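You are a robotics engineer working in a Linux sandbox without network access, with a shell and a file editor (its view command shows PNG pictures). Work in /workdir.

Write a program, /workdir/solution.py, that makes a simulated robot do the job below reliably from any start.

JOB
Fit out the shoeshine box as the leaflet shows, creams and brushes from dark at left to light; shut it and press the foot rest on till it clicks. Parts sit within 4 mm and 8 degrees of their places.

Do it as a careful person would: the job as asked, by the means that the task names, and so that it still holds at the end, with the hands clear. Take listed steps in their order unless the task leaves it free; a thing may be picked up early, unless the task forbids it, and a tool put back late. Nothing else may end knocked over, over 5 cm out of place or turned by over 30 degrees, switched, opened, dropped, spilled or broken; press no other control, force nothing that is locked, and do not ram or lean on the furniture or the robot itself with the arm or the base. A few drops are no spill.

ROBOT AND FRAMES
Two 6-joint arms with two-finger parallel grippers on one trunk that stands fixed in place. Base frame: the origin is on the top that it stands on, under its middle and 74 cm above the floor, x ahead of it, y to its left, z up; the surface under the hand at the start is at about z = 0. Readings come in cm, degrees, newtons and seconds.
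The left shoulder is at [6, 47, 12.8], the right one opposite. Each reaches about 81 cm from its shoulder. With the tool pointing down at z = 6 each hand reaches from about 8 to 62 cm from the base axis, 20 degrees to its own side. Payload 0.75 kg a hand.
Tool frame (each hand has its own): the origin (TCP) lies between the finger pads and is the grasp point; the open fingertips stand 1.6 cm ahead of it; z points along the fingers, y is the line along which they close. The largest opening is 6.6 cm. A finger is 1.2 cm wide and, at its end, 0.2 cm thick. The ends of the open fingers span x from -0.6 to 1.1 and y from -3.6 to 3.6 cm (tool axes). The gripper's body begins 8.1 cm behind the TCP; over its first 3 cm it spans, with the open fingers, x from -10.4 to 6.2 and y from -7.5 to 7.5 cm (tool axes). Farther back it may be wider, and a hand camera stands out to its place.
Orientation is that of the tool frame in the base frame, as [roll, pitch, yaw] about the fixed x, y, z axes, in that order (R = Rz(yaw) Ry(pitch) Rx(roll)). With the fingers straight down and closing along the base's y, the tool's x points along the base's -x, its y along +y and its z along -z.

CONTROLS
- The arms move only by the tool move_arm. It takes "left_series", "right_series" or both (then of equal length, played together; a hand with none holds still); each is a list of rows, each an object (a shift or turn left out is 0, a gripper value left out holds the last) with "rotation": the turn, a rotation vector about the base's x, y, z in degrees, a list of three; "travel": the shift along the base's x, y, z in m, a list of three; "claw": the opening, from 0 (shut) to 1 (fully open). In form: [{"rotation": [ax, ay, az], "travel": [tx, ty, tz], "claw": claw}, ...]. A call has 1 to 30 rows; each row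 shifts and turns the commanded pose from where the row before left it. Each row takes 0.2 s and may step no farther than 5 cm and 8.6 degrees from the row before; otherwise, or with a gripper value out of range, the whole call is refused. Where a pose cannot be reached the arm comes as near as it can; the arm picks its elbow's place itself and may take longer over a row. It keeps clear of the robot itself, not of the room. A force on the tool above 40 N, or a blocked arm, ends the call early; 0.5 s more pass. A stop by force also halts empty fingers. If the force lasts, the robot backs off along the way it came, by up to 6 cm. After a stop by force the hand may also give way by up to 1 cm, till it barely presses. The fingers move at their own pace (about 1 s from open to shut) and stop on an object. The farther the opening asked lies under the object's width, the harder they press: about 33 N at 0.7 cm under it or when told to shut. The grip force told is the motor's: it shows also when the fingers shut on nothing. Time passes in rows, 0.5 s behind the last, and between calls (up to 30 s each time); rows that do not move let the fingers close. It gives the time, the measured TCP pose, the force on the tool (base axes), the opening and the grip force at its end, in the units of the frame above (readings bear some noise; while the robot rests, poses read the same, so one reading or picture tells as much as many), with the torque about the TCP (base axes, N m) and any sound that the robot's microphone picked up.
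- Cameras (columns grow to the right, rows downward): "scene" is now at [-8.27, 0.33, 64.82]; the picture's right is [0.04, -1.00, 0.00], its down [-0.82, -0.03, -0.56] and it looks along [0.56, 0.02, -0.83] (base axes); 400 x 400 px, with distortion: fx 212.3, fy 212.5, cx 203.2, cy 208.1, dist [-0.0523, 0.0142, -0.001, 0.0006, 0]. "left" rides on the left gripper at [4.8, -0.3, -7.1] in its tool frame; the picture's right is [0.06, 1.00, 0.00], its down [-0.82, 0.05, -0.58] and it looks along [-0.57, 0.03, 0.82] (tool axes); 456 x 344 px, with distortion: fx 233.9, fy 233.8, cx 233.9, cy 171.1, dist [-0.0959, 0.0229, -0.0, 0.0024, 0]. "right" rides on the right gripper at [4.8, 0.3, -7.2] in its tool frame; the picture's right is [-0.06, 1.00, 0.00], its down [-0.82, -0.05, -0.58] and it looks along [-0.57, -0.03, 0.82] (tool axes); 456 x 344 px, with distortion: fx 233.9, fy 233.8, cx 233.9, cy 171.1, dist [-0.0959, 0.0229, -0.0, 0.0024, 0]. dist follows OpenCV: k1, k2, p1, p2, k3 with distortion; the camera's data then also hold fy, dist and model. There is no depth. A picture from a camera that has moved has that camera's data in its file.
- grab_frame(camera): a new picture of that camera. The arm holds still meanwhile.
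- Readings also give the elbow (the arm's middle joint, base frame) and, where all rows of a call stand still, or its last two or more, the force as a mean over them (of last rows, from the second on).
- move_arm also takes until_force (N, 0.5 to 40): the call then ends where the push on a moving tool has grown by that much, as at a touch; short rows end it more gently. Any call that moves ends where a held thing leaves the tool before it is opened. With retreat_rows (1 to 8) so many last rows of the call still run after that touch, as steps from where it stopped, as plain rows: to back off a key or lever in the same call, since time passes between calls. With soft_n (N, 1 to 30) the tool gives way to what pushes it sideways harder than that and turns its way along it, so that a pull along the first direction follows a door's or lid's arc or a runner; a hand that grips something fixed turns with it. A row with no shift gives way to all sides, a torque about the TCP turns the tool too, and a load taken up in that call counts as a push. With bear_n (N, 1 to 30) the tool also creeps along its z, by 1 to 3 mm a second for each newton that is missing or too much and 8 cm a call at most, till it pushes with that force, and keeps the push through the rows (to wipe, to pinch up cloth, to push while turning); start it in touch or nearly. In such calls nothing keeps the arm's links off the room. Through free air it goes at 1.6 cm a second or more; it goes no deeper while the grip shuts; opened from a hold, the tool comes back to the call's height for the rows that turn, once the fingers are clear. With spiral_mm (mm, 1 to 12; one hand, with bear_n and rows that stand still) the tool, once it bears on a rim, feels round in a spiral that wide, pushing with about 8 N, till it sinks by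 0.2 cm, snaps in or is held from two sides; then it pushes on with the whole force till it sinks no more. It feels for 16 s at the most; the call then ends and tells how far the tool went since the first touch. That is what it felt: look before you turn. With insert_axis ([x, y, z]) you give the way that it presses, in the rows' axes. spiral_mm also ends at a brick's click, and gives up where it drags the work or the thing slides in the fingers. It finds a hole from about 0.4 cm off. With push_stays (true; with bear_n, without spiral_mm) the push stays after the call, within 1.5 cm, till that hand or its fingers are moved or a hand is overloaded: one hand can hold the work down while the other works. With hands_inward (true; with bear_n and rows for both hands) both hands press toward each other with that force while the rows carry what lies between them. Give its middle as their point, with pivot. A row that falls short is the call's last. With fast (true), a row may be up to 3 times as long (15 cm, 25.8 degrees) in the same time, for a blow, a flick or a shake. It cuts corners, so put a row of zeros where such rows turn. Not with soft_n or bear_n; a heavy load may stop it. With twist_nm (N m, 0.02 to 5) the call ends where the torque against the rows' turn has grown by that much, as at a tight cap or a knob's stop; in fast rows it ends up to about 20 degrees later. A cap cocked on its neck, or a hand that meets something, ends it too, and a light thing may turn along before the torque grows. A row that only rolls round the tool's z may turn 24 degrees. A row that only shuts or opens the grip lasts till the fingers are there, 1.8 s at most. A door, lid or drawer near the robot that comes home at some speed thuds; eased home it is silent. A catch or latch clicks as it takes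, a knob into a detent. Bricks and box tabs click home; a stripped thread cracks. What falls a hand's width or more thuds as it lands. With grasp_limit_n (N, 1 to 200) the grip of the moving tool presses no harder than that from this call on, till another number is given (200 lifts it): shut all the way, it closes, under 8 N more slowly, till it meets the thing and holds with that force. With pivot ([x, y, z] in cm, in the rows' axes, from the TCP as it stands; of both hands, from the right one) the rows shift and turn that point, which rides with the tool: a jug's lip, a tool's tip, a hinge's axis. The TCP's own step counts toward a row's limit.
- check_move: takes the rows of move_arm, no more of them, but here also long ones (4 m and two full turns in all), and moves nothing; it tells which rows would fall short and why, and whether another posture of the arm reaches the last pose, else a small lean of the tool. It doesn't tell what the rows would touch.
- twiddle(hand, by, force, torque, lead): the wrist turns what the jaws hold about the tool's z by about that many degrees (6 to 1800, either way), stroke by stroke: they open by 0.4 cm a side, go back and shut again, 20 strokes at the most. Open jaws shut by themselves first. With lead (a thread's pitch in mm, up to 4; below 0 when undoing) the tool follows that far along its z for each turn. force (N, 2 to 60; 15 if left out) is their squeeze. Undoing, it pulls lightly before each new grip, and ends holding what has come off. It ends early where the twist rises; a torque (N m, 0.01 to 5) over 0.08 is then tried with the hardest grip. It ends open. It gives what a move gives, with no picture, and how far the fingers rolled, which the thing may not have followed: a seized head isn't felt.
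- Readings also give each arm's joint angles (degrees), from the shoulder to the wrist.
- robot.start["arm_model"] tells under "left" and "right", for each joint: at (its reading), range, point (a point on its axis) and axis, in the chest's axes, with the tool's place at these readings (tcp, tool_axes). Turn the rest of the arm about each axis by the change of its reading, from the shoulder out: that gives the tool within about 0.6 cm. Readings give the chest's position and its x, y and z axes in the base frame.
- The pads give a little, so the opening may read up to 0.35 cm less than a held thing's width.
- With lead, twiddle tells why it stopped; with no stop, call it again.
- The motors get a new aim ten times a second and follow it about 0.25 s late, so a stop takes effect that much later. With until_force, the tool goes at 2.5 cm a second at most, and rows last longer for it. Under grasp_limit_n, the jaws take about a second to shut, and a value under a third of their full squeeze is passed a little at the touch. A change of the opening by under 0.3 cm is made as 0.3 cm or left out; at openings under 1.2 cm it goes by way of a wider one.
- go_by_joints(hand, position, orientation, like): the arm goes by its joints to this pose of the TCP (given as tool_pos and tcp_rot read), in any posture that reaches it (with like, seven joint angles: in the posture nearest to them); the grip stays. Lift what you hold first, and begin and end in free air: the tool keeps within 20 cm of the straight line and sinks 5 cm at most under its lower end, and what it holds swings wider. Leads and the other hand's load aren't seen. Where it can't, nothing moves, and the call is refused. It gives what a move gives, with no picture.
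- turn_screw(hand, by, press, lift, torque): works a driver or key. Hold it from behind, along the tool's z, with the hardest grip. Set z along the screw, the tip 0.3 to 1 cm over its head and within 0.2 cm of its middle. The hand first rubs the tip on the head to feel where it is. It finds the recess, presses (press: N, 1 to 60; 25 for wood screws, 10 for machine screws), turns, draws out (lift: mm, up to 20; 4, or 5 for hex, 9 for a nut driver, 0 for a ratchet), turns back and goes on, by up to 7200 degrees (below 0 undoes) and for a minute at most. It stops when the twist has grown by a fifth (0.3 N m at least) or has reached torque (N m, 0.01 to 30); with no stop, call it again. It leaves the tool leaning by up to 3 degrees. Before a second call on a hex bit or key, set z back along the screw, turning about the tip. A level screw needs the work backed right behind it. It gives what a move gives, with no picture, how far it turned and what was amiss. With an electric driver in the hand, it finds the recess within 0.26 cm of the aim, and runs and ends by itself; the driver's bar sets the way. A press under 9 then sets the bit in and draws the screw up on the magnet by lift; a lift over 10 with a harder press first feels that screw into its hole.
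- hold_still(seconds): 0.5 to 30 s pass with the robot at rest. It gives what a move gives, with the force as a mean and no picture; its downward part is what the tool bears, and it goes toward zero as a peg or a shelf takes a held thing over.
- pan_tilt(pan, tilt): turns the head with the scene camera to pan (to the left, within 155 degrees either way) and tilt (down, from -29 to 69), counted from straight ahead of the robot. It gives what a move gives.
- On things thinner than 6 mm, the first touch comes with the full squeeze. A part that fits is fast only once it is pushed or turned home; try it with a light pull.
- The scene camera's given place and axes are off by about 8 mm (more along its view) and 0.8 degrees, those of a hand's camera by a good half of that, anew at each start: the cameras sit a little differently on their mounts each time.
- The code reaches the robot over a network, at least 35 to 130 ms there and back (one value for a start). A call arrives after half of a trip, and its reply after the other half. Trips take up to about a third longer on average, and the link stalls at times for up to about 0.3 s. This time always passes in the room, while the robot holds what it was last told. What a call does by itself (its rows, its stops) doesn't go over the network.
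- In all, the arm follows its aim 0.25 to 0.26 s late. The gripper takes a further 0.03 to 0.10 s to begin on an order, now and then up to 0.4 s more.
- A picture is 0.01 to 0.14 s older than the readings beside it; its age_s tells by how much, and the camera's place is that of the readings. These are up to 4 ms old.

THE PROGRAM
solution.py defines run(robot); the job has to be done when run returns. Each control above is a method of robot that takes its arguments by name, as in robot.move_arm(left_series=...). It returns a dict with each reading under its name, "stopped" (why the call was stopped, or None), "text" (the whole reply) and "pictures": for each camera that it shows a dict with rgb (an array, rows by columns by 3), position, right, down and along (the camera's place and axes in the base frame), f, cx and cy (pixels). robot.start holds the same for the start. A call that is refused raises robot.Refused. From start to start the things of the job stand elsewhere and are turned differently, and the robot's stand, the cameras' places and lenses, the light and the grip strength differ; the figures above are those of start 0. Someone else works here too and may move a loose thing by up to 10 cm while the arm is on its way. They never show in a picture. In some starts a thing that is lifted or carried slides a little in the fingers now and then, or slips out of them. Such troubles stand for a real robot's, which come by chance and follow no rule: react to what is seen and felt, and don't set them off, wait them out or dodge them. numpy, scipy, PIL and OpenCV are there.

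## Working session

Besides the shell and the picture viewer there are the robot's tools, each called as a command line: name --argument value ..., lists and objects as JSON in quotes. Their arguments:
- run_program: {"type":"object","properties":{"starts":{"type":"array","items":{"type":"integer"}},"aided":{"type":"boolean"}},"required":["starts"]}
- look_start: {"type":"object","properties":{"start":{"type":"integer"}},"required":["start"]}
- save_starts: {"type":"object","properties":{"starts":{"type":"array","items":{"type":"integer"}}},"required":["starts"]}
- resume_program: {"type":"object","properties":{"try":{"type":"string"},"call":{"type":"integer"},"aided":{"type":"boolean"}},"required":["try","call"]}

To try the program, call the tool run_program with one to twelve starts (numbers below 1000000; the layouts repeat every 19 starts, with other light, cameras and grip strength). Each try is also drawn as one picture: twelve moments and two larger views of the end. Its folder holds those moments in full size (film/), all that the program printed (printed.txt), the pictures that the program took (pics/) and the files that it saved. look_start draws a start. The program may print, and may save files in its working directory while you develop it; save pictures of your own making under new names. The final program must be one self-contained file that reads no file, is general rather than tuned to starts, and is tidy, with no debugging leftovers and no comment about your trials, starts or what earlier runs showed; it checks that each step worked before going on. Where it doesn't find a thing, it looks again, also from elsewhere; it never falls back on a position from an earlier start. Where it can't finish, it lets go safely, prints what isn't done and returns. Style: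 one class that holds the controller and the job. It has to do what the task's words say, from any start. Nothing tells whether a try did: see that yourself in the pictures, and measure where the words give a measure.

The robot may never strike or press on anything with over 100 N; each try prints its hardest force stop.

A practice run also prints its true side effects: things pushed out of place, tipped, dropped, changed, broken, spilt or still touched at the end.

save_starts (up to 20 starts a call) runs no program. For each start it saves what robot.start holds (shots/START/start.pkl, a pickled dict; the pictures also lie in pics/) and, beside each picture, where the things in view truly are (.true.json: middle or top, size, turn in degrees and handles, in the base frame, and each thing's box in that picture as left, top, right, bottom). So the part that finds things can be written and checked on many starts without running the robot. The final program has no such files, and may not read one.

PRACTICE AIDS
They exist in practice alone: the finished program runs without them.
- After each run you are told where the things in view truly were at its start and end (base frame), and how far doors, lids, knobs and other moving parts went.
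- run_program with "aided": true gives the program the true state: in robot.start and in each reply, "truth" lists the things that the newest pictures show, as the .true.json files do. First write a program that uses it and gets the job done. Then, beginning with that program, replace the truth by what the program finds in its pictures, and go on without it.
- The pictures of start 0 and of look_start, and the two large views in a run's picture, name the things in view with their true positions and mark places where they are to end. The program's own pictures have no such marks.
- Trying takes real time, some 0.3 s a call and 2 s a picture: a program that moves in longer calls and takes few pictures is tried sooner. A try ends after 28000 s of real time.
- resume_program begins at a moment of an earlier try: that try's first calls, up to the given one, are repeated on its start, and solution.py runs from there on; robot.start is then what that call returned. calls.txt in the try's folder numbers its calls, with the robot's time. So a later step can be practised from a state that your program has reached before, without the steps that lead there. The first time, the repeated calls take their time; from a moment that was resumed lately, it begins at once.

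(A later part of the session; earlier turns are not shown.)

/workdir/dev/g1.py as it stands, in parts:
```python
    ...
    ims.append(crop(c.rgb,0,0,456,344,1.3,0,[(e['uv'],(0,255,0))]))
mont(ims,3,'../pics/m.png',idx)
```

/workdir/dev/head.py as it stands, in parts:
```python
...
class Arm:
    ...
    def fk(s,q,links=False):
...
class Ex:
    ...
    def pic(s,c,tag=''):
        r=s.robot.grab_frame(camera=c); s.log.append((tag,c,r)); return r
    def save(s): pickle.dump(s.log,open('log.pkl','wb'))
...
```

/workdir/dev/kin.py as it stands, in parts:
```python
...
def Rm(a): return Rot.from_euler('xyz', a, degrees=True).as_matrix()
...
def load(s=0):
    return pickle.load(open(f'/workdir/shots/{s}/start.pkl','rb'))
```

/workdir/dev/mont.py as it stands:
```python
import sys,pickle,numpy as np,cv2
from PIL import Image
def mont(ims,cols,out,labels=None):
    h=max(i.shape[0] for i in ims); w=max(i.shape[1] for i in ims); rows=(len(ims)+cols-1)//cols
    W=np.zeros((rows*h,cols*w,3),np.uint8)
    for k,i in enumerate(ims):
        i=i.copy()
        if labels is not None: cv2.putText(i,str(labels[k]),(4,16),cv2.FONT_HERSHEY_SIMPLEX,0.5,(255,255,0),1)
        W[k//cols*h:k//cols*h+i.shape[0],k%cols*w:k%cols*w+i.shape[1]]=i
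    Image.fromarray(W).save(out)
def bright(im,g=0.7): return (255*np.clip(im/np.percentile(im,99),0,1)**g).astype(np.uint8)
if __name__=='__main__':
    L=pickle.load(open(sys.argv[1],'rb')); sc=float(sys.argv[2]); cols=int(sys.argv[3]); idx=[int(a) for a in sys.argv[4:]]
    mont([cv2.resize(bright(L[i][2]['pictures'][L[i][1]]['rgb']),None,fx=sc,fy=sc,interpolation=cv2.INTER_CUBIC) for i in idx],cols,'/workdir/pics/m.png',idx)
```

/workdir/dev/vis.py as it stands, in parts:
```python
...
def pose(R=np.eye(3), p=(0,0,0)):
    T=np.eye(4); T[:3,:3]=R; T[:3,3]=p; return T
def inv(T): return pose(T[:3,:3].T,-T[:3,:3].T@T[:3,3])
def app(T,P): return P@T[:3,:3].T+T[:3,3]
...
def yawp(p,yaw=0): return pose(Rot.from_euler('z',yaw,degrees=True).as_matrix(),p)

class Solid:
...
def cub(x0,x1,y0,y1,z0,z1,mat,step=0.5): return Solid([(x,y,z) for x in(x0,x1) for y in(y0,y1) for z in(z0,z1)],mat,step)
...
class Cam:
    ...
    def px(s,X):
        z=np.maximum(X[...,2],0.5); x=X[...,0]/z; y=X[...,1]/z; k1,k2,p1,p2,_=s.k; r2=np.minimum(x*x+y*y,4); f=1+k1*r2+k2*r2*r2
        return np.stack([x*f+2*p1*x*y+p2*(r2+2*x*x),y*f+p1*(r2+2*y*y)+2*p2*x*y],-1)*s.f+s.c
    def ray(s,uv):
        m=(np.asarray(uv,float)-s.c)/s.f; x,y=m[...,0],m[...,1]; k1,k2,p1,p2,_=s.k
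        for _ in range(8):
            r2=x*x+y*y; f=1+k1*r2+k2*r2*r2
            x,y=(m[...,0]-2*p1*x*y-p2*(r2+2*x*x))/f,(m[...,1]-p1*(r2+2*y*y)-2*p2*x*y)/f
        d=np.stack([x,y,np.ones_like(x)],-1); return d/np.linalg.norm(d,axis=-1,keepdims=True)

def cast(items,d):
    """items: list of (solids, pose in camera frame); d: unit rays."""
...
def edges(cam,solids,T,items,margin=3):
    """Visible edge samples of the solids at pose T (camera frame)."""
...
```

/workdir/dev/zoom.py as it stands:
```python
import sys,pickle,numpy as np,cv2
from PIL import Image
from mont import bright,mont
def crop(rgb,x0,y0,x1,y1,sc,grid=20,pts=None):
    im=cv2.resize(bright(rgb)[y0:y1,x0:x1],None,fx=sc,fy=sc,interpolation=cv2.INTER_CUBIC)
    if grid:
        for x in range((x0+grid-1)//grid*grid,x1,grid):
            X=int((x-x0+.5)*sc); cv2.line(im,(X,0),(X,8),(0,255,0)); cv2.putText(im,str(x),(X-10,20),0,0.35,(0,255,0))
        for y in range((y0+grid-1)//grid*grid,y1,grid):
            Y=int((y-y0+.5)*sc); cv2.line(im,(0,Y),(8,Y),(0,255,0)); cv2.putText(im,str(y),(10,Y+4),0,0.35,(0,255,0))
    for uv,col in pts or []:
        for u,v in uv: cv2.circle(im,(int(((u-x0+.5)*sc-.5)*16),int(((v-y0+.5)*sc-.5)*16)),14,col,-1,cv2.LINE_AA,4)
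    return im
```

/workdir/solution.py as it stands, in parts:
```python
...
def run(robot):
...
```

View /workdir/pics/m.png

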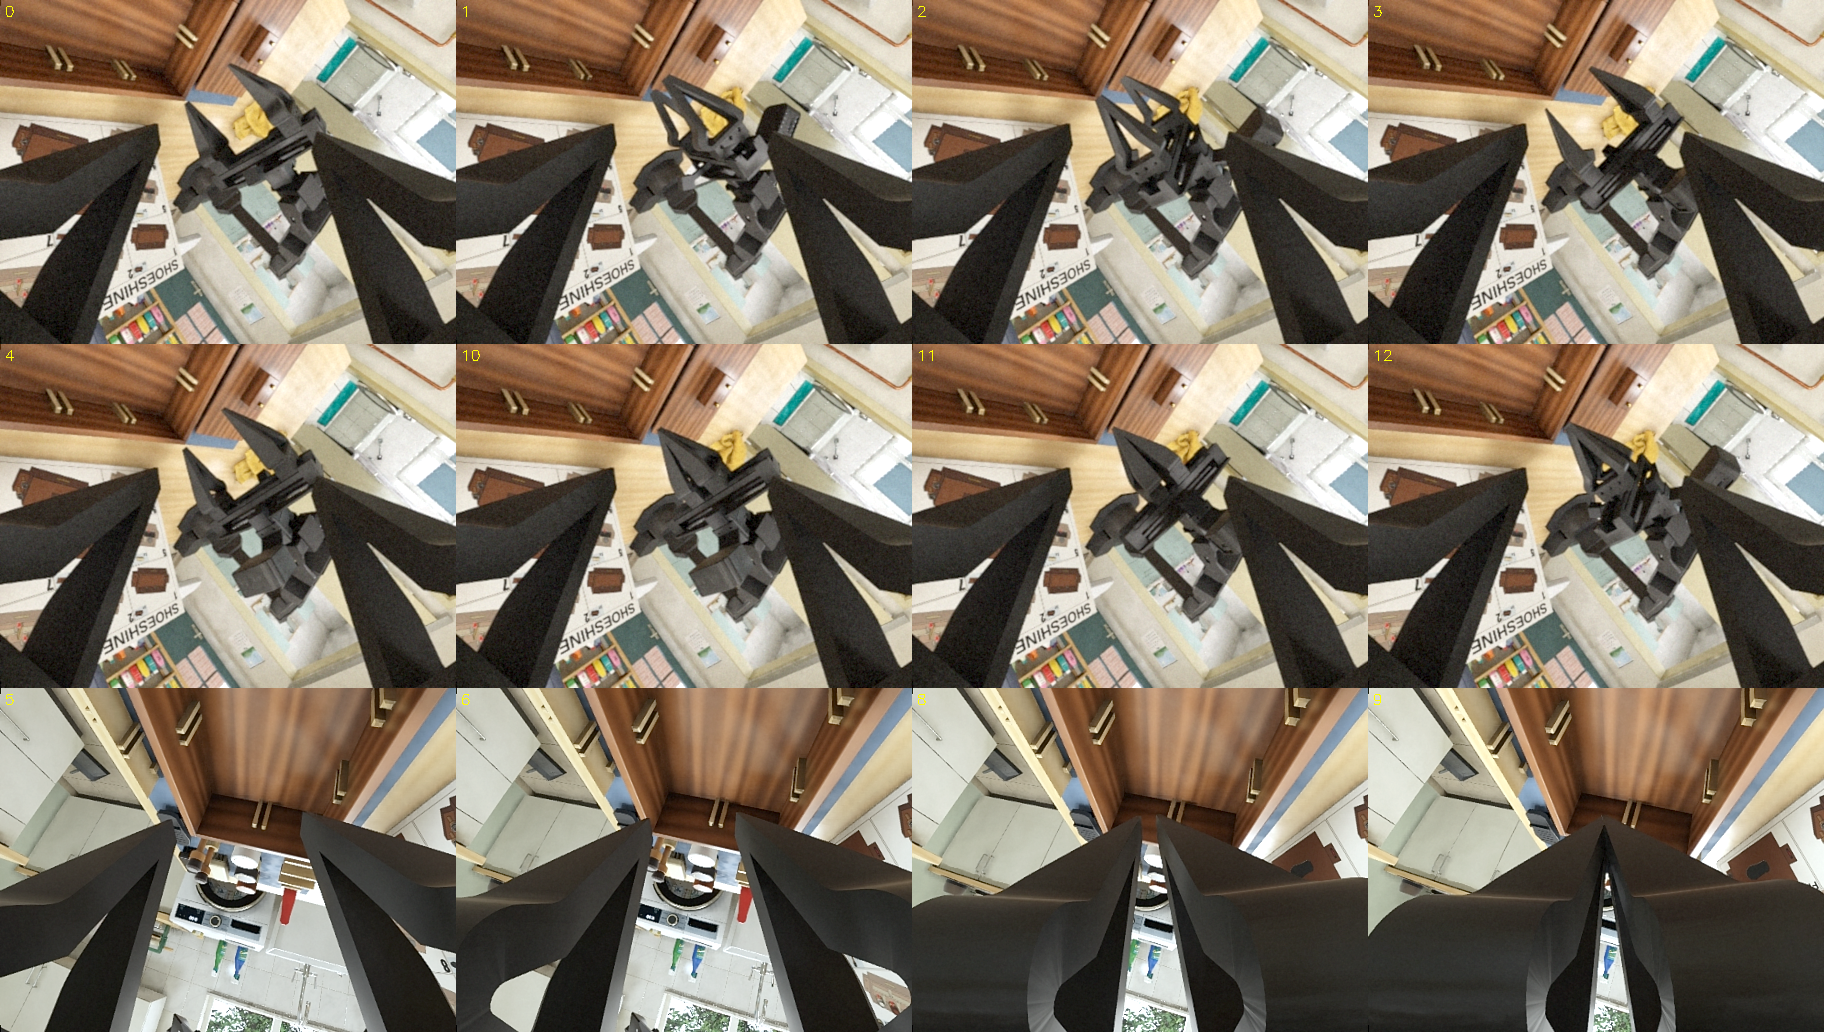

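```bash
cd /workdir/dev; cat > j1.py <<'E'
import pickle,numpy as np
np.set_printoptions(precision=1,suppress=True,linewidth=200)
L=pickle.load(open('../runs/007_start0/log.pkl','rb'))
S=[(t[1],r) for t,c,r in L if t and t[0]=='step']
Q={'left':np.array([30,35,0,50,10,80,-40.]),'right':np.array([30,35,0,50,20,70,30.])}
for d,r in S:
    print('%5.1f'%d,r['clock'],*[' '.join('%5.1f'%v for v in ((np.array(r[h+'_joint angles'])-Q[h])*[1,1,1,-1,1,1,1])[[0,1,3,4,5,6]])+'  |' for h in Q],r['right_wrist_force'])
E
python3 j1.py
```

```text
  0.0 51.7   0.0  -1.3  -2.5  -0.4  -0.8  -0.2  |   0.0  -1.1  -2.7   0.3  -1.1  -0.6  | [-5.4, -3.1, -1.8]
  0.5 52.5   0.5  -0.3  -1.6  -0.2  -0.3   0.4  |   0.0  -0.4  -1.9   0.8  -0.7  -0.1  | [-6.2, -4.2, -1.6]
  1.0 53.5   1.0   0.1  -1.3   0.4  -0.2   1.0  |   0.5   0.9   0.2   1.4   1.0   0.6  | [-6.7, -3.4, -1.3]
  1.5 54.5   1.6   0.7  -0.6   1.0   0.5   1.7  |   0.9   1.2   0.4   1.8   1.3   1.3  | [-5.4, -4.5, -0.5]
  2.0 55.4   2.0   1.5   0.3   1.2   1.3   2.3  |   1.5   1.4   0.4   2.4   1.3   1.6  | [-4.4, -2.7, -1.0]
  2.5 56.4   2.4   1.9   0.7   1.9   1.6   2.6  |   2.0   2.2   1.6   2.6   2.4   2.3  | [-5.9, -4.1, -2.3]
  3.0 57.2   3.1   2.3   1.1   2.1   2.2   3.2  |   2.5   2.3   1.7   3.3   2.4   2.4  | [-4.4, -2.3, -1.8]
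  2.5 58.0   3.1   2.3   1.2   2.1   1.8   3.0  |   2.5   2.4   1.7   3.3   2.2   2.4  | [1.0, 1.3, 0.6]
  2.0 58.8   2.3   2.4   1.2   1.9   1.6   2.6  |   2.0   2.4   1.5   2.8   1.9   2.1  | [4.5, 2.8, 1.3]
  1.5 59.8   1.8   2.4   0.9   1.4   1.0   1.8  |   1.5   2.4   1.2   2.1   1.5   1.8  | [4.4, 3.2, 0.2]
  1.0 60.6   1.3   2.3   0.8   0.9   0.8   1.7  |   0.9   2.1   0.2   1.8   0.5   1.0  | [6.6, 4.5, 1.5]
  0.5 61.4   0.8   1.5  -0.4   0.3   0.0   0.9  |   0.5   1.5  -0.3   1.3   0.1   0.3  | [6.7, 4.4, 1.2]
  0.0 62.2   0.4   1.1  -0.9  -0.3  -0.6   0.3  |  -0.1   1.1  -0.8   1.0  -0.4  -0.1  | [6.1, 3.7, 1.3]
 -0.5 63.0   0.0   0.3  -1.6  -0.9  -1.1   0.2  |  -0.6   0.3  -1.9   0.5  -1.1  -0.8  | [7.2, 4.3, 1.8]
 -1.0 64.0  -0.5   0.1  -1.6  -1.5  -1.3  -0.4  |  -1.1   0.0  -1.9  -0.3  -1.5  -1.2  | [5.7, 4.5, 0.7]
 -1.5 64.8  -1.0  -0.2  -1.8  -1.9  -1.7  -1.1  |  -1.7  -0.3  -2.1  -0.3  -1.9  -2.0  | [7.4, 3.5, 1.2]
 -2.0 65.6  -1.5  -1.0  -2.8  -2.4  -2.6  -1.3  |  -2.1  -0.5  -2.2  -1.2  -1.9  -2.0  | [5.6, 2.4, 0.3]
 -2.5 66.4  -2.0  -1.4  -3.0  -2.7  -2.9  -2.0  |  -2.7  -1.2  -2.8  -1.5  -2.6  -2.7  | [6.6, 3.4, 1.3]
 -3.0 67.2  -2.6  -2.1  -4.0  -3.2  -3.9  -2.4  |  -3.0  -1.3  -2.8  -2.0  -2.6  -3.2  | [5.6, 3.5, 0.1]
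 -2.5 68.0  -2.6  -2.1  -3.9  -3.2  -3.2  -2.2  |  -3.0  -1.5  -3.2  -1.9  -2.7  -3.2  | [1.8, 1.2, -0.1]
 -2.0 68.8  -1.9  -2.1  -3.7  -2.8  -2.8  -2.1  |  -2.5  -1.6  -3.2  -1.6  -2.6  -2.6  | [-0.5, 0.1, 0.0]
 -1.5 69.7  -1.6  -2.0  -3.1  -1.9  -2.1  -1.5  |  -2.1  -1.6  -3.0  -1.1  -1.9  -2.2  | [-3.5, -1.2, -1.5]
 -1.0 70.5  -1.2  -1.9  -3.0  -1.3  -2.1  -1.0  |  -1.5  -1.6  -2.8  -0.5  -1.9  -1.5  | [-4.8, -2.1, -0.7]
 -0.5 71.3  -0.6  -1.6  -3.0  -1.1  -1.9  -0.8  |  -1.0  -1.1  -2.1  -0.3  -1.1  -1.1  | [-4.5, -2.5, -1.1]
  0.0 72.1   0.0  -0.6  -1.8  -0.6  -0.8   0.0  |  -0.6  -0.4  -1.5   0.6  -0.4  -0.6  | [-6.0, -3.1, -1.9]
  0.5 73.0   0.4  -0.2  -1.5   0.0  -0.5   0.5  |   0.0   0.0  -1.0   0.6   0.0   0.0  | [-6.0, -4.4, -1.9]
  1.0 73.8   0.8   0.7  -0.2   0.3   0.7   1.1  |   0.4   0.6  -0.5   1.5   0.5   0.4  | [-5.5, -3.2, -1.8]
  1.0 74.6   0.9   0.9  -0.0   0.4   0.9   1.1  |   0.4   0.7  -0.3   1.5   0.7   0.4  | [-3.3, -2.7, 0.2]
  1.0 75.4   0.9   0.9   0.1   0.4   0.9   1.1  |   0.4   0.7  -0.2   1.5   0.7   0.4  | [-2.6, -2.2, -0.7]
 -1.0 76.2  -0.9   0.1  -1.5  -1.1  -1.3  -0.6  |  -0.9   0.6  -1.5  -0.2  -1.5  -1.0  | [6.0, 3.3, 0.1]
 -1.0 77.1  -1.0   0.1  -1.6  -1.1  -1.3  -0.6  |  -1.0   0.6  -1.6  -0.5  -1.5  -1.0  | [4.9, 2.7, 0.6]
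  1.0 77.9   0.9   0.4  -0.9   0.5   0.2   0.6  |   0.9   0.6  -0.6   1.3   0.3   0.7  | [-5.0, -3.0, -2.6]
  0.8 78.7   0.9   0.6  -0.5   0.4   0.3   0.8  |   0.9   0.6  -0.5   1.4   0.4   0.8  | [-5.2, -2.8, -2.6]
  1.1 79.6   1.0   0.6  -0.5   0.4   0.3   0.9  |   0.9   0.8  -0.0   1.4   1.0   0.9  | [-5.6, -3.9, -2.0]
  1.2 80.4   1.1   0.7  -0.5   0.4   0.4   1.0  |   0.9   0.8   0.1   1.4   0.9   0.9  | [0.3, -0.2, 0.8]
  1.3 81.2   1.1   0.7  -0.4   0.8   0.2   1.0  |   0.9   0.8   0.1   1.4   0.6   0.9  | [1.2, 0.3, 1.0]
  1.4 82.1   1.1   1.0  -0.4   1.1   0.6   1.2  |   0.9   0.9   0.1   1.5   1.0   1.3  | [-0.8, -1.6, 0.2]
  1.4 85.7   1.1   1.0  -0.2   1.1   0.7   1.2  |   1.0   0.9   0.1   1.5   1.0   1.3  | [-1.3, 0.3, -0.3]
  1.4 89.3   1.2   1.1  -0.1   1.1   0.7   1.2  |   1.0   1.0   0.1   1.5   1.0   1.3  | [-0.9, -0.2, 0.1]
  1.4 92.9   1.2   1.1  -0.1   1.1   0.7   1.2  |   1.1   1.0   0.1   1.5   1.0   1.3  | [-1.4, -1.1, -0.3]
```

```bash
cd /workdir/dev; cat > f1.py <<'E'
import pickle
from vis import *
from zoom import *
from kin import Rm
L=pickle.load(open('../runs/007_start0/log.pkl','rb'))
def finger(sg,w):
    V=[(x,y,1.6) for x in(-0.5,0.6) for y in(0,0.2)]+[(x,y,-4.4) for x in(-2.5,2.5) for y in(0,2.2)]+[(x,y,-7) for x in(-2.5,2.5) for y in(0,2.2)]
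    return Solid([(x,sg*(y+w/2),z) for x,y,z in V],3)
ims=[]
for i in [0,2,4,10,5,7]:
    tag,h,r=L[i]; c=Cam(r['pictures'][h]); T=inv(c.T)@pose(Rm(r['right_tcp_rot']),r['right_tool_pos']); w=r['right_gripper_width']
    S=[finger(1,w),finger(-1,w)]
    if h=='left': S.append(cub(-10.4,6.2,-7.5,7.5,-11.1,-8.1,3))
    e=edges(c,S,T,[(S,T)])
    ims.append(crop(c.rgb,160,40,360,210,3,20,[(e['uv'],(0,255,0))]) if h=='left' else crop(c.rgb,0,0,456,344,1.3,0,[(e['uv'],(0,255,0))]))
mont(ims,3,'../pics/m.png')
E
python3 f1.py
```

```text
Traceback (most recent call last):
  File "/workdir/dev/f1.py", line 11, in <module>
    tag,h,r=L[i]; c=Cam(r['pictures'][h]); T=inv(c.T)@pose(Rm(r['right_tcp_rot']),r['right_tool_pos']); w=r['right_gripper_width']
                                                              ~^^^^^^^^^^^^^^^^^
KeyError: 'right_tcp_rot'
```

View /workdir/pics/m.png

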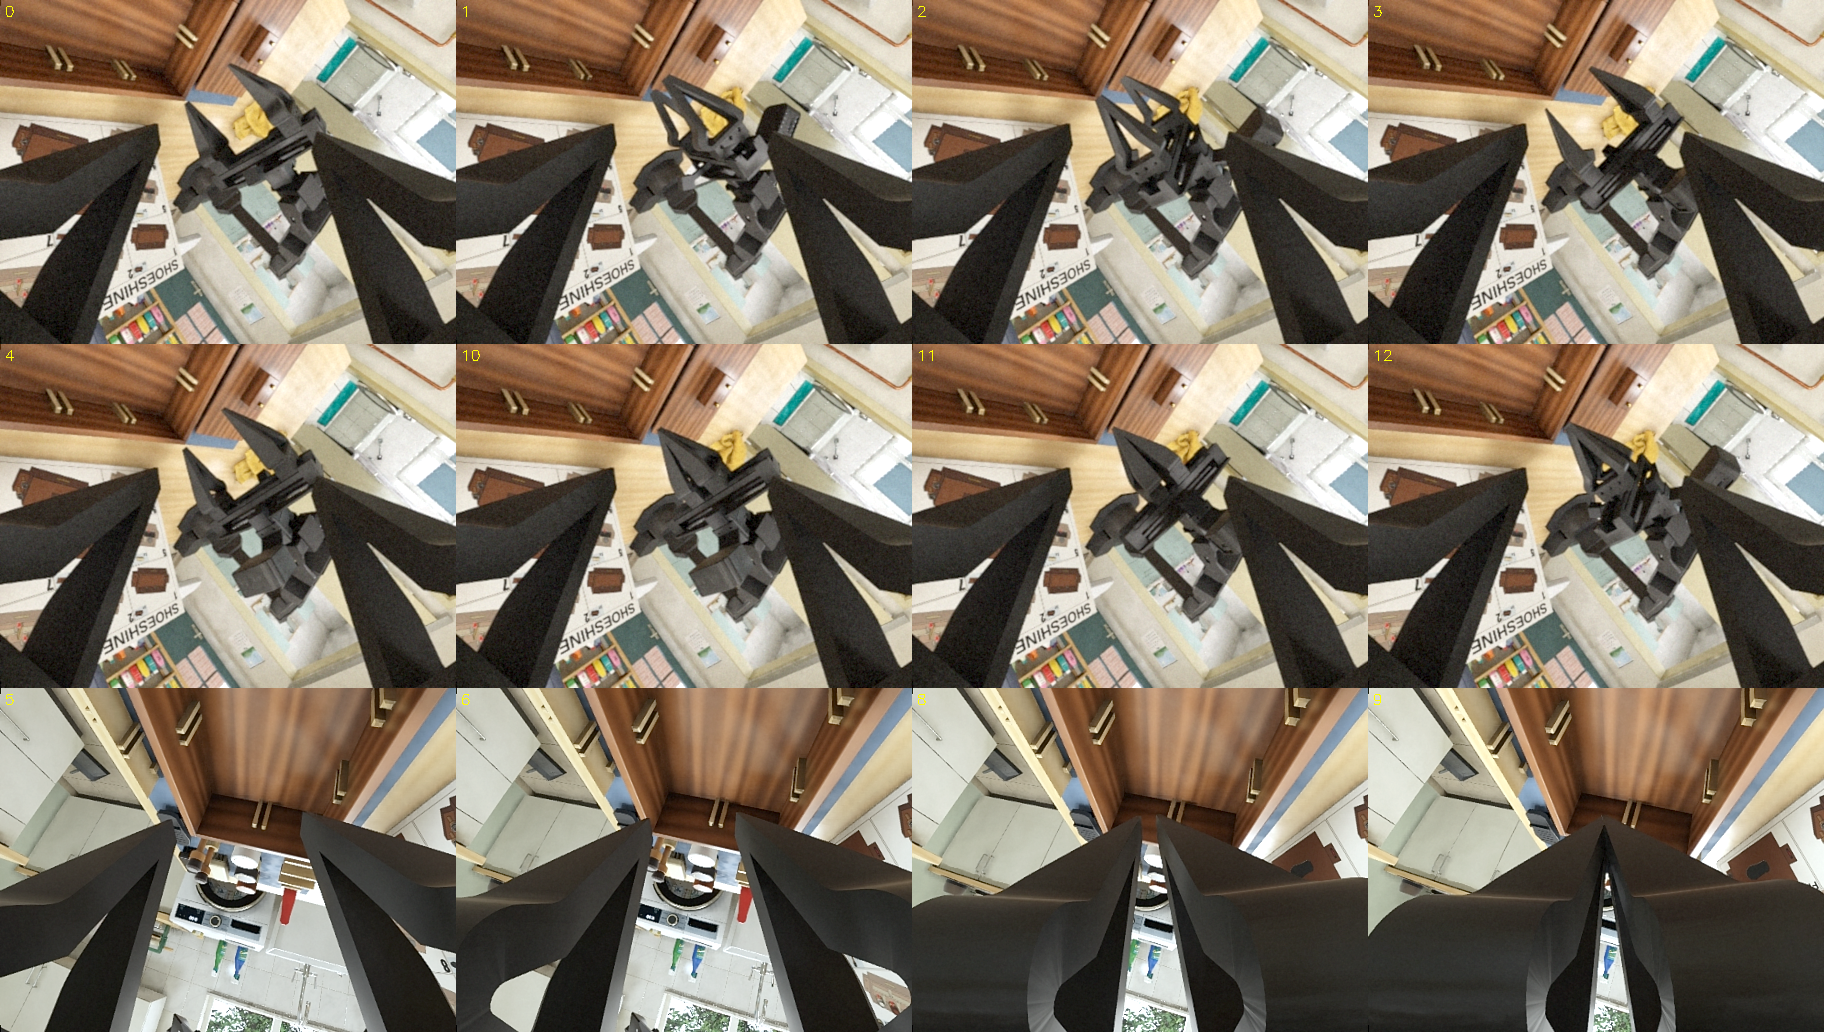

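```bash
cd /workdir/dev; python3 - <<'E'
import pickle
L=pickle.load(open('../runs/007_start0/log.pkl','rb')); print(L[0][2].keys(), L[0][2]['text'])
s=open('f1.py').read()
s=s.replace("T=inv(c.T)@pose(Rm(r['right_tcp_rot']),r['right_tool_pos']); w=r['right_gripper_width']","p,R=A.fk(Q[i][0]); w=Q[i][1]; T=inv(c.T)@pose(R,p)")
s=s.replace("ims=[]","""from kin import Arm,load
A=Arm(load(0),'right')
Q={0:([42.5, 20.4, 0.0, 78.3, 11.3, 47.4, 121.9],6.6),2:([42.4, 20.4, 0.0, 79.2, 14.0, 46.5, 29.5],6.6),4:([42.2, 21.1, 0.0, 77.5, 14.7, 49.6, -60.9],6.6),10:([42.0, 21.2, 0.0, 77.2, 14.8, 49.6, -61.2],0),5:([42.2, 21.1, 0.0, 77.5, 14.7, 49.6, -60.9],5),7:([42.2, 21.1, 0.0, 77.5, 14.7, 49.6, -60.9],1.71)}
ims=[]""")
open('f1.py','w').write(s)
s=open('head.py').read()
s=s.replace("r=s.robot.grab_frame(camera=c); s.log","r=dict(s.r,**s.robot.grab_frame(camera=c)); s.log")
open('head.py','w').write(s)
E
python3 f1.py && cp ../pics/m.png ../pics/f1.png
```

```text
dict_keys(['stopped', 'text', 'taken', 'pictures']) taken
```

View /workdir/pics/f1.png

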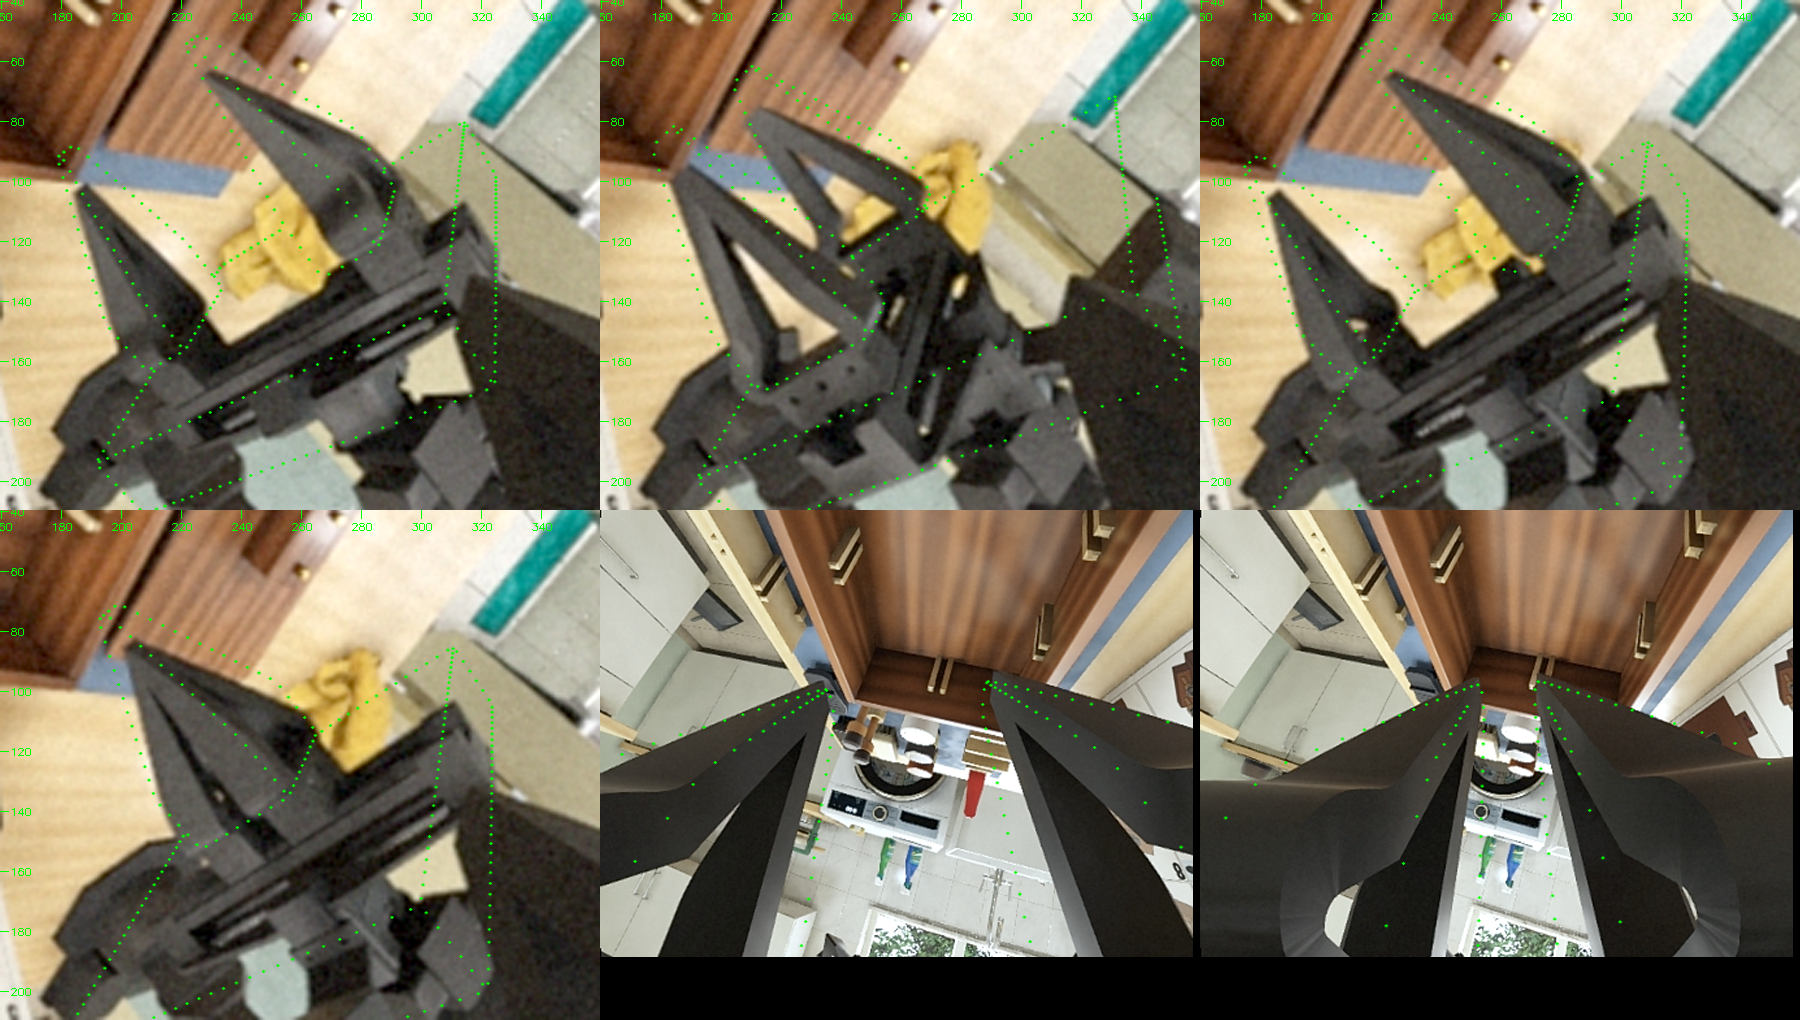

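```bash
cd /workdir
cd dev; cat >> vis.py <<'E'

NONE,BLUE,WOOD,PALE,DARK,RED,BRASS,WHITE,GREY=-1,0,1,2,3,4,5,6,7
def feat(rgb):
    I=np.log(np.asarray(rgb,np.float32)+14); r,g,b=I[...,0],I[...,1],I[...,2]
    return np.stack([(r+g+b)/3,r-b,2*g-r-b],-1)
COL=feat(np.array([(90,112,140),(115,65,42),(185,160,112),(38,38,40),(170,35,35),(200,160,60),(220,220,215),(70,70,74)]))
GAIN=np.array([1,0.9,0.6],np.float32)
def features(cam):
    if not hasattr(cam,'F'):
        F=feat(cam.rgb); F[...,0]=cv2.GaussianBlur(F[...,0],(0,0),0.6); F[...,1:]=cv2.GaussianBlur(F[...,1:],(0,0),0.9); cam.F=F*GAIN
    return cam.F
def profiles(cam,e,reach):
    o=np.arange(-reach-1,reach+1.01,0.5); n=e['n']; t=np.c_[n[:,1],-n[:,0]]; F=features(cam)
    pr=0
    for s in(-1.2,0,1.2):
        p=((e['uv']+s*t)[:,None]+o[None,:,None]*n[:,None]).astype(np.float32)
        pr=pr+cv2.remap(F,p[...,0],p[...,1],cv2.INTER_LINEAR,borderMode=cv2.BORDER_REPLICATE)/3
    g=pr[:,4:]-pr[:,:-4]; g=0.5*g+(pr[:,3:-1]-pr[:,1:-3]); o=o[2:-2]
    ma,mb=e['ma'],e['mb']; known=(ma>=0)&(mb>=0)&(ma!=mb)
    d=(COL[mb]-COL[ma])*GAIN; d/=np.maximum(np.linalg.norm(d,axis=1,keepdims=True),1e-6)
    mag=np.linalg.norm(g,axis=2); s=np.einsum('ijk,ik->ij',g,d)
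    s=np.where(known[:,None],np.maximum(s,0)*0.8+0.2*mag*(s>-0.3*mag),mag)
    return o,s,known
def peaks(o,s,K=5):
    a,b,c=s[:,:-2],s[:,1:-1],s[:,2:]; m=(b>a)&(b>=c)
    off=o[1:-1]+0.25*(a-c)/np.minimum(a-2*b+c,-1e-6)*m; v=b*m
    i=np.argsort(-v,axis=1)[:,:K]
    return np.take_along_axis(off,i,1),np.take_along_axis(v,i,1)
def strength(s): return s*s/(s*s+0.2**2)
def linearize(views,th,sig,reach):
    """views: list of (cam, fn) with fn(th) -> list of (solids, T, active)."""
    J=[];S=[];Wt=[];E=[]
    for cam,fn in views:
        it=fn(th); items=[(s,T) for s,T,a in it]; its=[fn(th+np.eye(len(th))[k]*sig[k]*0.01) for k in range(len(th))]
        for j,(s,T,a) in enumerate(it):
            if not a: continue
            e=edges(cam,s,T,items)
            if hasattr(cam,'mask'):
                ok=~cam.mask[e['uv'][:,1].round().astype(int),e['uv'][:,0].round().astype(int)]; e={k:v[ok] for k,v in e.items()}
            e['cam']=cam; e['j']=j
            if not len(e['P']): continue
            E.append(e)
            J.append(np.stack([((cam.px(app(i[j][1],e['P'] if i[j][0] is s else np.vstack([x.P for x in i[j][0]])[e['pid']]))-e['uv'])*e['n']).sum(1)*100 for i in its],1))
            o,r,known=profiles(cam,e,reach); S.append(r); Wt.append(a*np.where(known,1.0,0.6))
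    return np.vstack(J),o,np.vstack(S),np.concatenate(Wt),E
def search(J,o,S,W,u0,rs,n=1500,rounds=5):
    """Cross-entropy search over the linearised offsets (unit Gaussian prior)."""
    R=strength(S); R=(R-R.mean(1,keepdims=True)*0.7)*W[:,None]
    mu=-u0.copy(); C=np.eye(len(u0)); rows=np.arange(len(J))[None]
    for k in range(rounds):
        U=mu+rs.standard_normal((n,len(u0)))@np.linalg.cholesky(C).T; U[0]=mu
        spread=np.sqrt(np.einsum('ij,jk,ik->i',J,C,J).mean())
        Rk=cv2.GaussianBlur(R.astype(np.float32),(0,0),sigmaX=max(1.0,0.5*spread),sigmaY=0.01)
        idx=np.clip(np.round((U@J.T-o[0])*2).astype(int),0,len(o)-1)
        sc=Rk[rows,idx].sum(1)/W.sum()*100-0.15*((U+u0)**2).sum(1)
        top=U[np.argsort(-sc)[:n//25]]; mu=top.mean(0); C=np.cov(top.T).reshape(C.shape)*1.3+1e-6*np.eye(len(u0))
    return mu
def refine(J,o,S,W,u0,sigmas):
    off,v=peaks(o,S); v=strength(v); u=np.zeros(len(u0))
    for sg in sigmas:
        r=off-(J@u)[:,None]; w=v*np.exp(-0.5*(r/sg)**2); w/=w.sum(1,keepdims=True)+0.15
        ww=w.sum(1); y=(w*off).sum(1); k=W/(sg*sg*3)
        H=(J*(ww*k)[:,None]).T@J+np.eye(len(u)); u=np.linalg.solve(H,J.T@(y*k)-u0)
    r=off-(J@u)[:,None]; good=(v*np.exp(-0.5*(r/1.0)**2)).max(1)
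    return u,H,good
def fit(views,sig,th=None,coarse=30,seed=0,passes=3):
    sig=np.array(sig,float); th=np.zeros(len(sig)) if th is None else np.array(th,float); rs=np.random.RandomState(seed)
    if coarse:
        J,o,S,W,E=linearize(views,th,sig,coarse); th=th+sig*search(J,o,S,W,th/sig,rs)
    for k in range(passes):
        J,o,S,W,E=linearize(views,th,sig,8 if k==0 else 4)
        u,H,good=refine(J,o,S,W,th/sig,[3,3,2.2,2.2,1.6,1.6,1.2] if k==0 else [1.5,1.2,1,1,0.8,0.8,0.8]); th=th+u*sig
    a=0
    for e in E: e['good']=good[a:a+len(e['P'])]; a+=len(e['P'])
    return th,(good*W).sum()/W.sum(),np.sqrt(np.diag(np.linalg.inv(H)))*sig,E
def about(p,v):
    """Small motion v (shift, rotation vector in degrees) about the point p."""
    R=Rot.from_rotvec(v[3:6],degrees=True).as_matrix(); return pose(R,p-R@p+v[:3])
def finger(sg,w,m=0):
    V=[(x,y,1.6+m) for x in(-0.5-m,0.9+m) for y in(-m,0.2+m)]+[(x,y,z) for x in(-2.5-m,2.7+m) for y in(-m,2.3+m) for z in(-4.4,-7)]
    return Solid([(x,sg*(y+w/2),z) for x,y,z in V],DARK)
E
cat > g2.py <<'E'
import pickle,time
from vis import *
from zoom import *
from kin import load,Rm
np.set_printoptions(precision=2,suppress=True,linewidth=200)
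L=pickle.load(open('../runs/006_start0/log.pkl','rb'))
st=load(0)
MOUNT={h:inv(pose(Rm(st[h+'_tcp_rot']),st[h+'_tool_pos']))@Cam(st['pictures'][h]).T for h in('left','right')}
FING=[finger(1,6.6,0.3),finger(-1,6.6,0.3)]
def fmask(c,h):
    u,v=np.meshgrid(np.arange(c.w),np.arange(c.h)); d,m,N=cast([(FING,inv(MOUNT[h]))],c.ray(np.c_[u.ravel(),v.ravel()])); return (m>=0).reshape(c.h,c.w)
MASK={}
def getcam(i,L=L):
    h=L[i][1]; c=Cam(L[i][2]['pictures'][h])
    if h not in MASK: MASK[h]=fmask(c,h)
    c.mask=MASK[h]; c.tcp=(c.T@inv(MOUNT[h]))[:3,3]; return c
def show(E,cams,sc=1.3,box=(0,0,456,260)):
    ims=[]
    for c in cams:
        pts=[]
        for e in E:
            if e['cam'] is c: pts+=[(e['uv'][e['good']>0.4],(0,255,0)),(e['uv'][e['good']<=0.4],(255,0,255))]
        ims.append(crop(c.rgb,*box,sc,0,pts))
    return ims
def cubn(x0,x1,y0,y1,z0,z1,mat,n):
    s=cub(0,n[0],0,n[1],0,n[2],mat); k=np.array([x1-x0,y1-y0,z1-z0])/n; t=cub(x0,x1,y0,y1,z0,z1,mat,step=99); t.P=s.P*k+[x0,y0,z0]; t.D,t.NA,t.NB=s.D,s.NA,s.NB; return t
from functools import lru_cache
@lru_cache(200)
def box(w=0.9,fl=0.8,rh=4.0,rt=0.4,gap=0.9,rd=0.7,yq=4.0,hb=3.0,db=3.6,hw=2.8,dw=5.5,hz=5.0,dz=5.0,X=8.4,Y=12.9,H=7.4,xq=0):
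    S=[cubn(-X,X,-Y,Y,0,fl,1,(16.8,25.8,.8)),cubn(-X,-X+w,-Y,Y,fl,H,1,(.9,25.8,6.6)),cubn(X-w,X,-Y,Y,fl,H,1,(.9,25.8,6.6)),cubn(-X+w,X-w,-Y,-Y+w,fl,H,1,(15,.9,6.6)),cubn(-X+w,X-w,Y-w,Y,fl,H,1,(15,.9,6.6))]
    xi=X-w; yi=Y-w; n=(1,1,4)
    for s in(-1,1):
        a,b=sorted((s*gap/2,s*(gap/2+rt)))
        S+=[cubn(a+xq,b+xq,yi-rd,yi,fl,fl+rh,2,n),cubn(a+xq,b+xq,-yi,-yi+rd,fl,fl+rh,2,n),cubn(xi-rd,xi,a,b,fl,fl+rh,2,n),cubn(-xi,-xi+rd,yq+a,yq+b,fl,fl+rh,2,n),cubn(-xi,-xi+rd,-yq+a,-yq+b,fl,fl+rh,2,n)]
    S+=[cubn(-hw,hw,-Y-hb,-Y,0,hz,1,(5.6,3,5)),cubn(-dw,dw,Y,Y+db,0,dz,1,(11,3,5))]
    return S
BOARD=[cub(30,70,-45,50,0,0.9,BLUE)]
Tb=yawp((47,-0.5,0.9))
if __name__=='__main__':
    idx=[0,1,2,3,4,9,10,11,12]; cams=[getcam(i) for i in idx]; TH=[]
    S=box()
    for c in cams:
        def fn(th,c=c):
            W=inv(about(c.tcp,th)@c.T); return [(S,W@Tb,1),(BOARD,W,0)]
        t=time.time(); th,q,sd,E=fit([(c,fn)],[.6,.6,.6,2,2,2]); print(th,round(q,2),sd,round(time.time()-t,2)); TH.append(th)
    names='w fl rh rt gap rd yq hb db hw dw hz dz H xq'.split(); p0=np.array([.9,.8,4,.4,.9,.7,4,3,3.6,2.8,5.5,5,5,7.4,0]); n=len(p0)
    views=[]
    for k,c in enumerate(cams):
        def fn(th,c=c,k=k):
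            W=inv(about(c.tcp,th[n+6*k:n+6*k+6])@c.T); return [(box(**dict(zip(names,p0+th[:n]))),W@Tb,1),(BOARD,W,0)]
        views.append((c,fn))
    th=np.r_[np.zeros(n),np.ravel(TH)]; sig=np.r_[[.3]*7,[.6]*6,.02,.1,[.6,.6,.6,2,2,2]*len(cams)]
    for it in range(3):
        th,q,sd,E=fit(views,sig,th,coarse=0,passes=2); print(q,dict(zip(names,np.round(p0+th[:n],2).tolist())))
    print(sd[:n]); print(th[n:].reshape(-1,6))
    mont(show(E,cams),3,'../pics/m.png',idx)
E
python3 g2.py
```

```text
[ 0.19  0.27 -0.38  0.87  0.86 -1.63] 0.61 [0.07 0.04 0.04 0.14 0.27 0.09] 0.05
[ 0.05  0.35 -0.32  1.    0.92 -1.61] 0.58 [0.05 0.04 0.03 0.11 0.23 0.09] 0.05
[-0.1   0.37  0.08  0.33  0.86 -1.32] 0.57 [0.03 0.02 0.04 0.13 0.15 0.09] 0.05
[ 0.32  0.08 -0.4   0.74  0.81 -2.07] 0.53 [0.04 0.05 0.04 0.22 0.21 0.12] 0.04
[ 0.17  0.25 -0.31  0.7   0.54 -2.19] 0.54 [0.03 0.02 0.02 0.09 0.2  0.08] 0.04
[ 0.02 -0.2  -0.09  2.07 -1.92 -0.47] 0.55 [0.09 0.03 0.05 0.15 0.3  0.1 ] 0.06
[ 0.   -0.12 -0.16  1.93 -2.29 -0.75] 0.52 [0.05 0.02 0.03 0.09 0.26 0.08] 0.05
[ 0.1  -0.12 -0.32  2.07 -2.   -0.61] 0.62 [0.03 0.02 0.05 0.13 0.17 0.09] 0.05
[-0.1  -0.05  0.11  2.21 -2.32 -1.23] 0.54 [0.07 0.02 0.04 0.09 0.29 0.11] 0.05
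0.6164295228680294 {'w': 0.86, 'fl': 0.78, 'rh': 3.96, 'rt': 0.56, 'gap': 0.63, 'rd': 0.72, 'yq': 4.01, 'hb': 3.06, 'db': 3.68, 'hw': 2.79, 'dw': 5.49, 'hz': 4.06, 'dz': 5.35, 'H': 7.4, 'xq': -0.0}
0.6203267393712276 {'w': 0.86, 'fl': 0.78, 'rh': 3.96, 'rt': 0.56, 'gap': 0.63, 'rd': 0.72, 'yq': 4.01, 'hb': 3.04, 'db': 3.68, 'hw': 2.79, 'dw': 5.49, 'hz': 4.01, 'dz': 5.37, 'H': 7.4, 'xq': -0.0}
0.6202951736020617 {'w': 0.86, 'fl': 0.78, 'rh': 3.96, 'rt': 0.56, 'gap': 0.63, 'rd': 0.72, 'yq': 4.01, 'hb': 3.04, 'db': 3.68, 'hw': 2.79, 'dw': 5.49, 'hz': 4.02, 'dz': 5.38, 'H': 7.4, 'xq': -0.01}
[0.01 0.03 0.02 0.01 0.02 0.01 0.01 0.02 0.02 0.02 0.05 0.04 0.06 0.02 0.01]
[[ 0.21  0.24 -0.36  0.93  0.97 -1.67]
 [ 0.06  0.39 -0.29  0.92  0.94 -1.54]
 [-0.12  0.33 -0.13  0.89  1.43 -1.59]
 [ 0.32  0.05 -0.4   0.78  0.8  -2.09]
 [ 0.19  0.23 -0.3   0.72  0.63 -2.18]
 [ 0.01 -0.18 -0.05  2.12 -1.98 -0.53]
 [ 0.01 -0.08 -0.14  1.88 -2.28 -0.74]
 [ 0.15 -0.08 -0.24  2.21 -1.98 -0.59]
 [-0.01  0.08  0.    1.81 -2.14 -1.38]]
```

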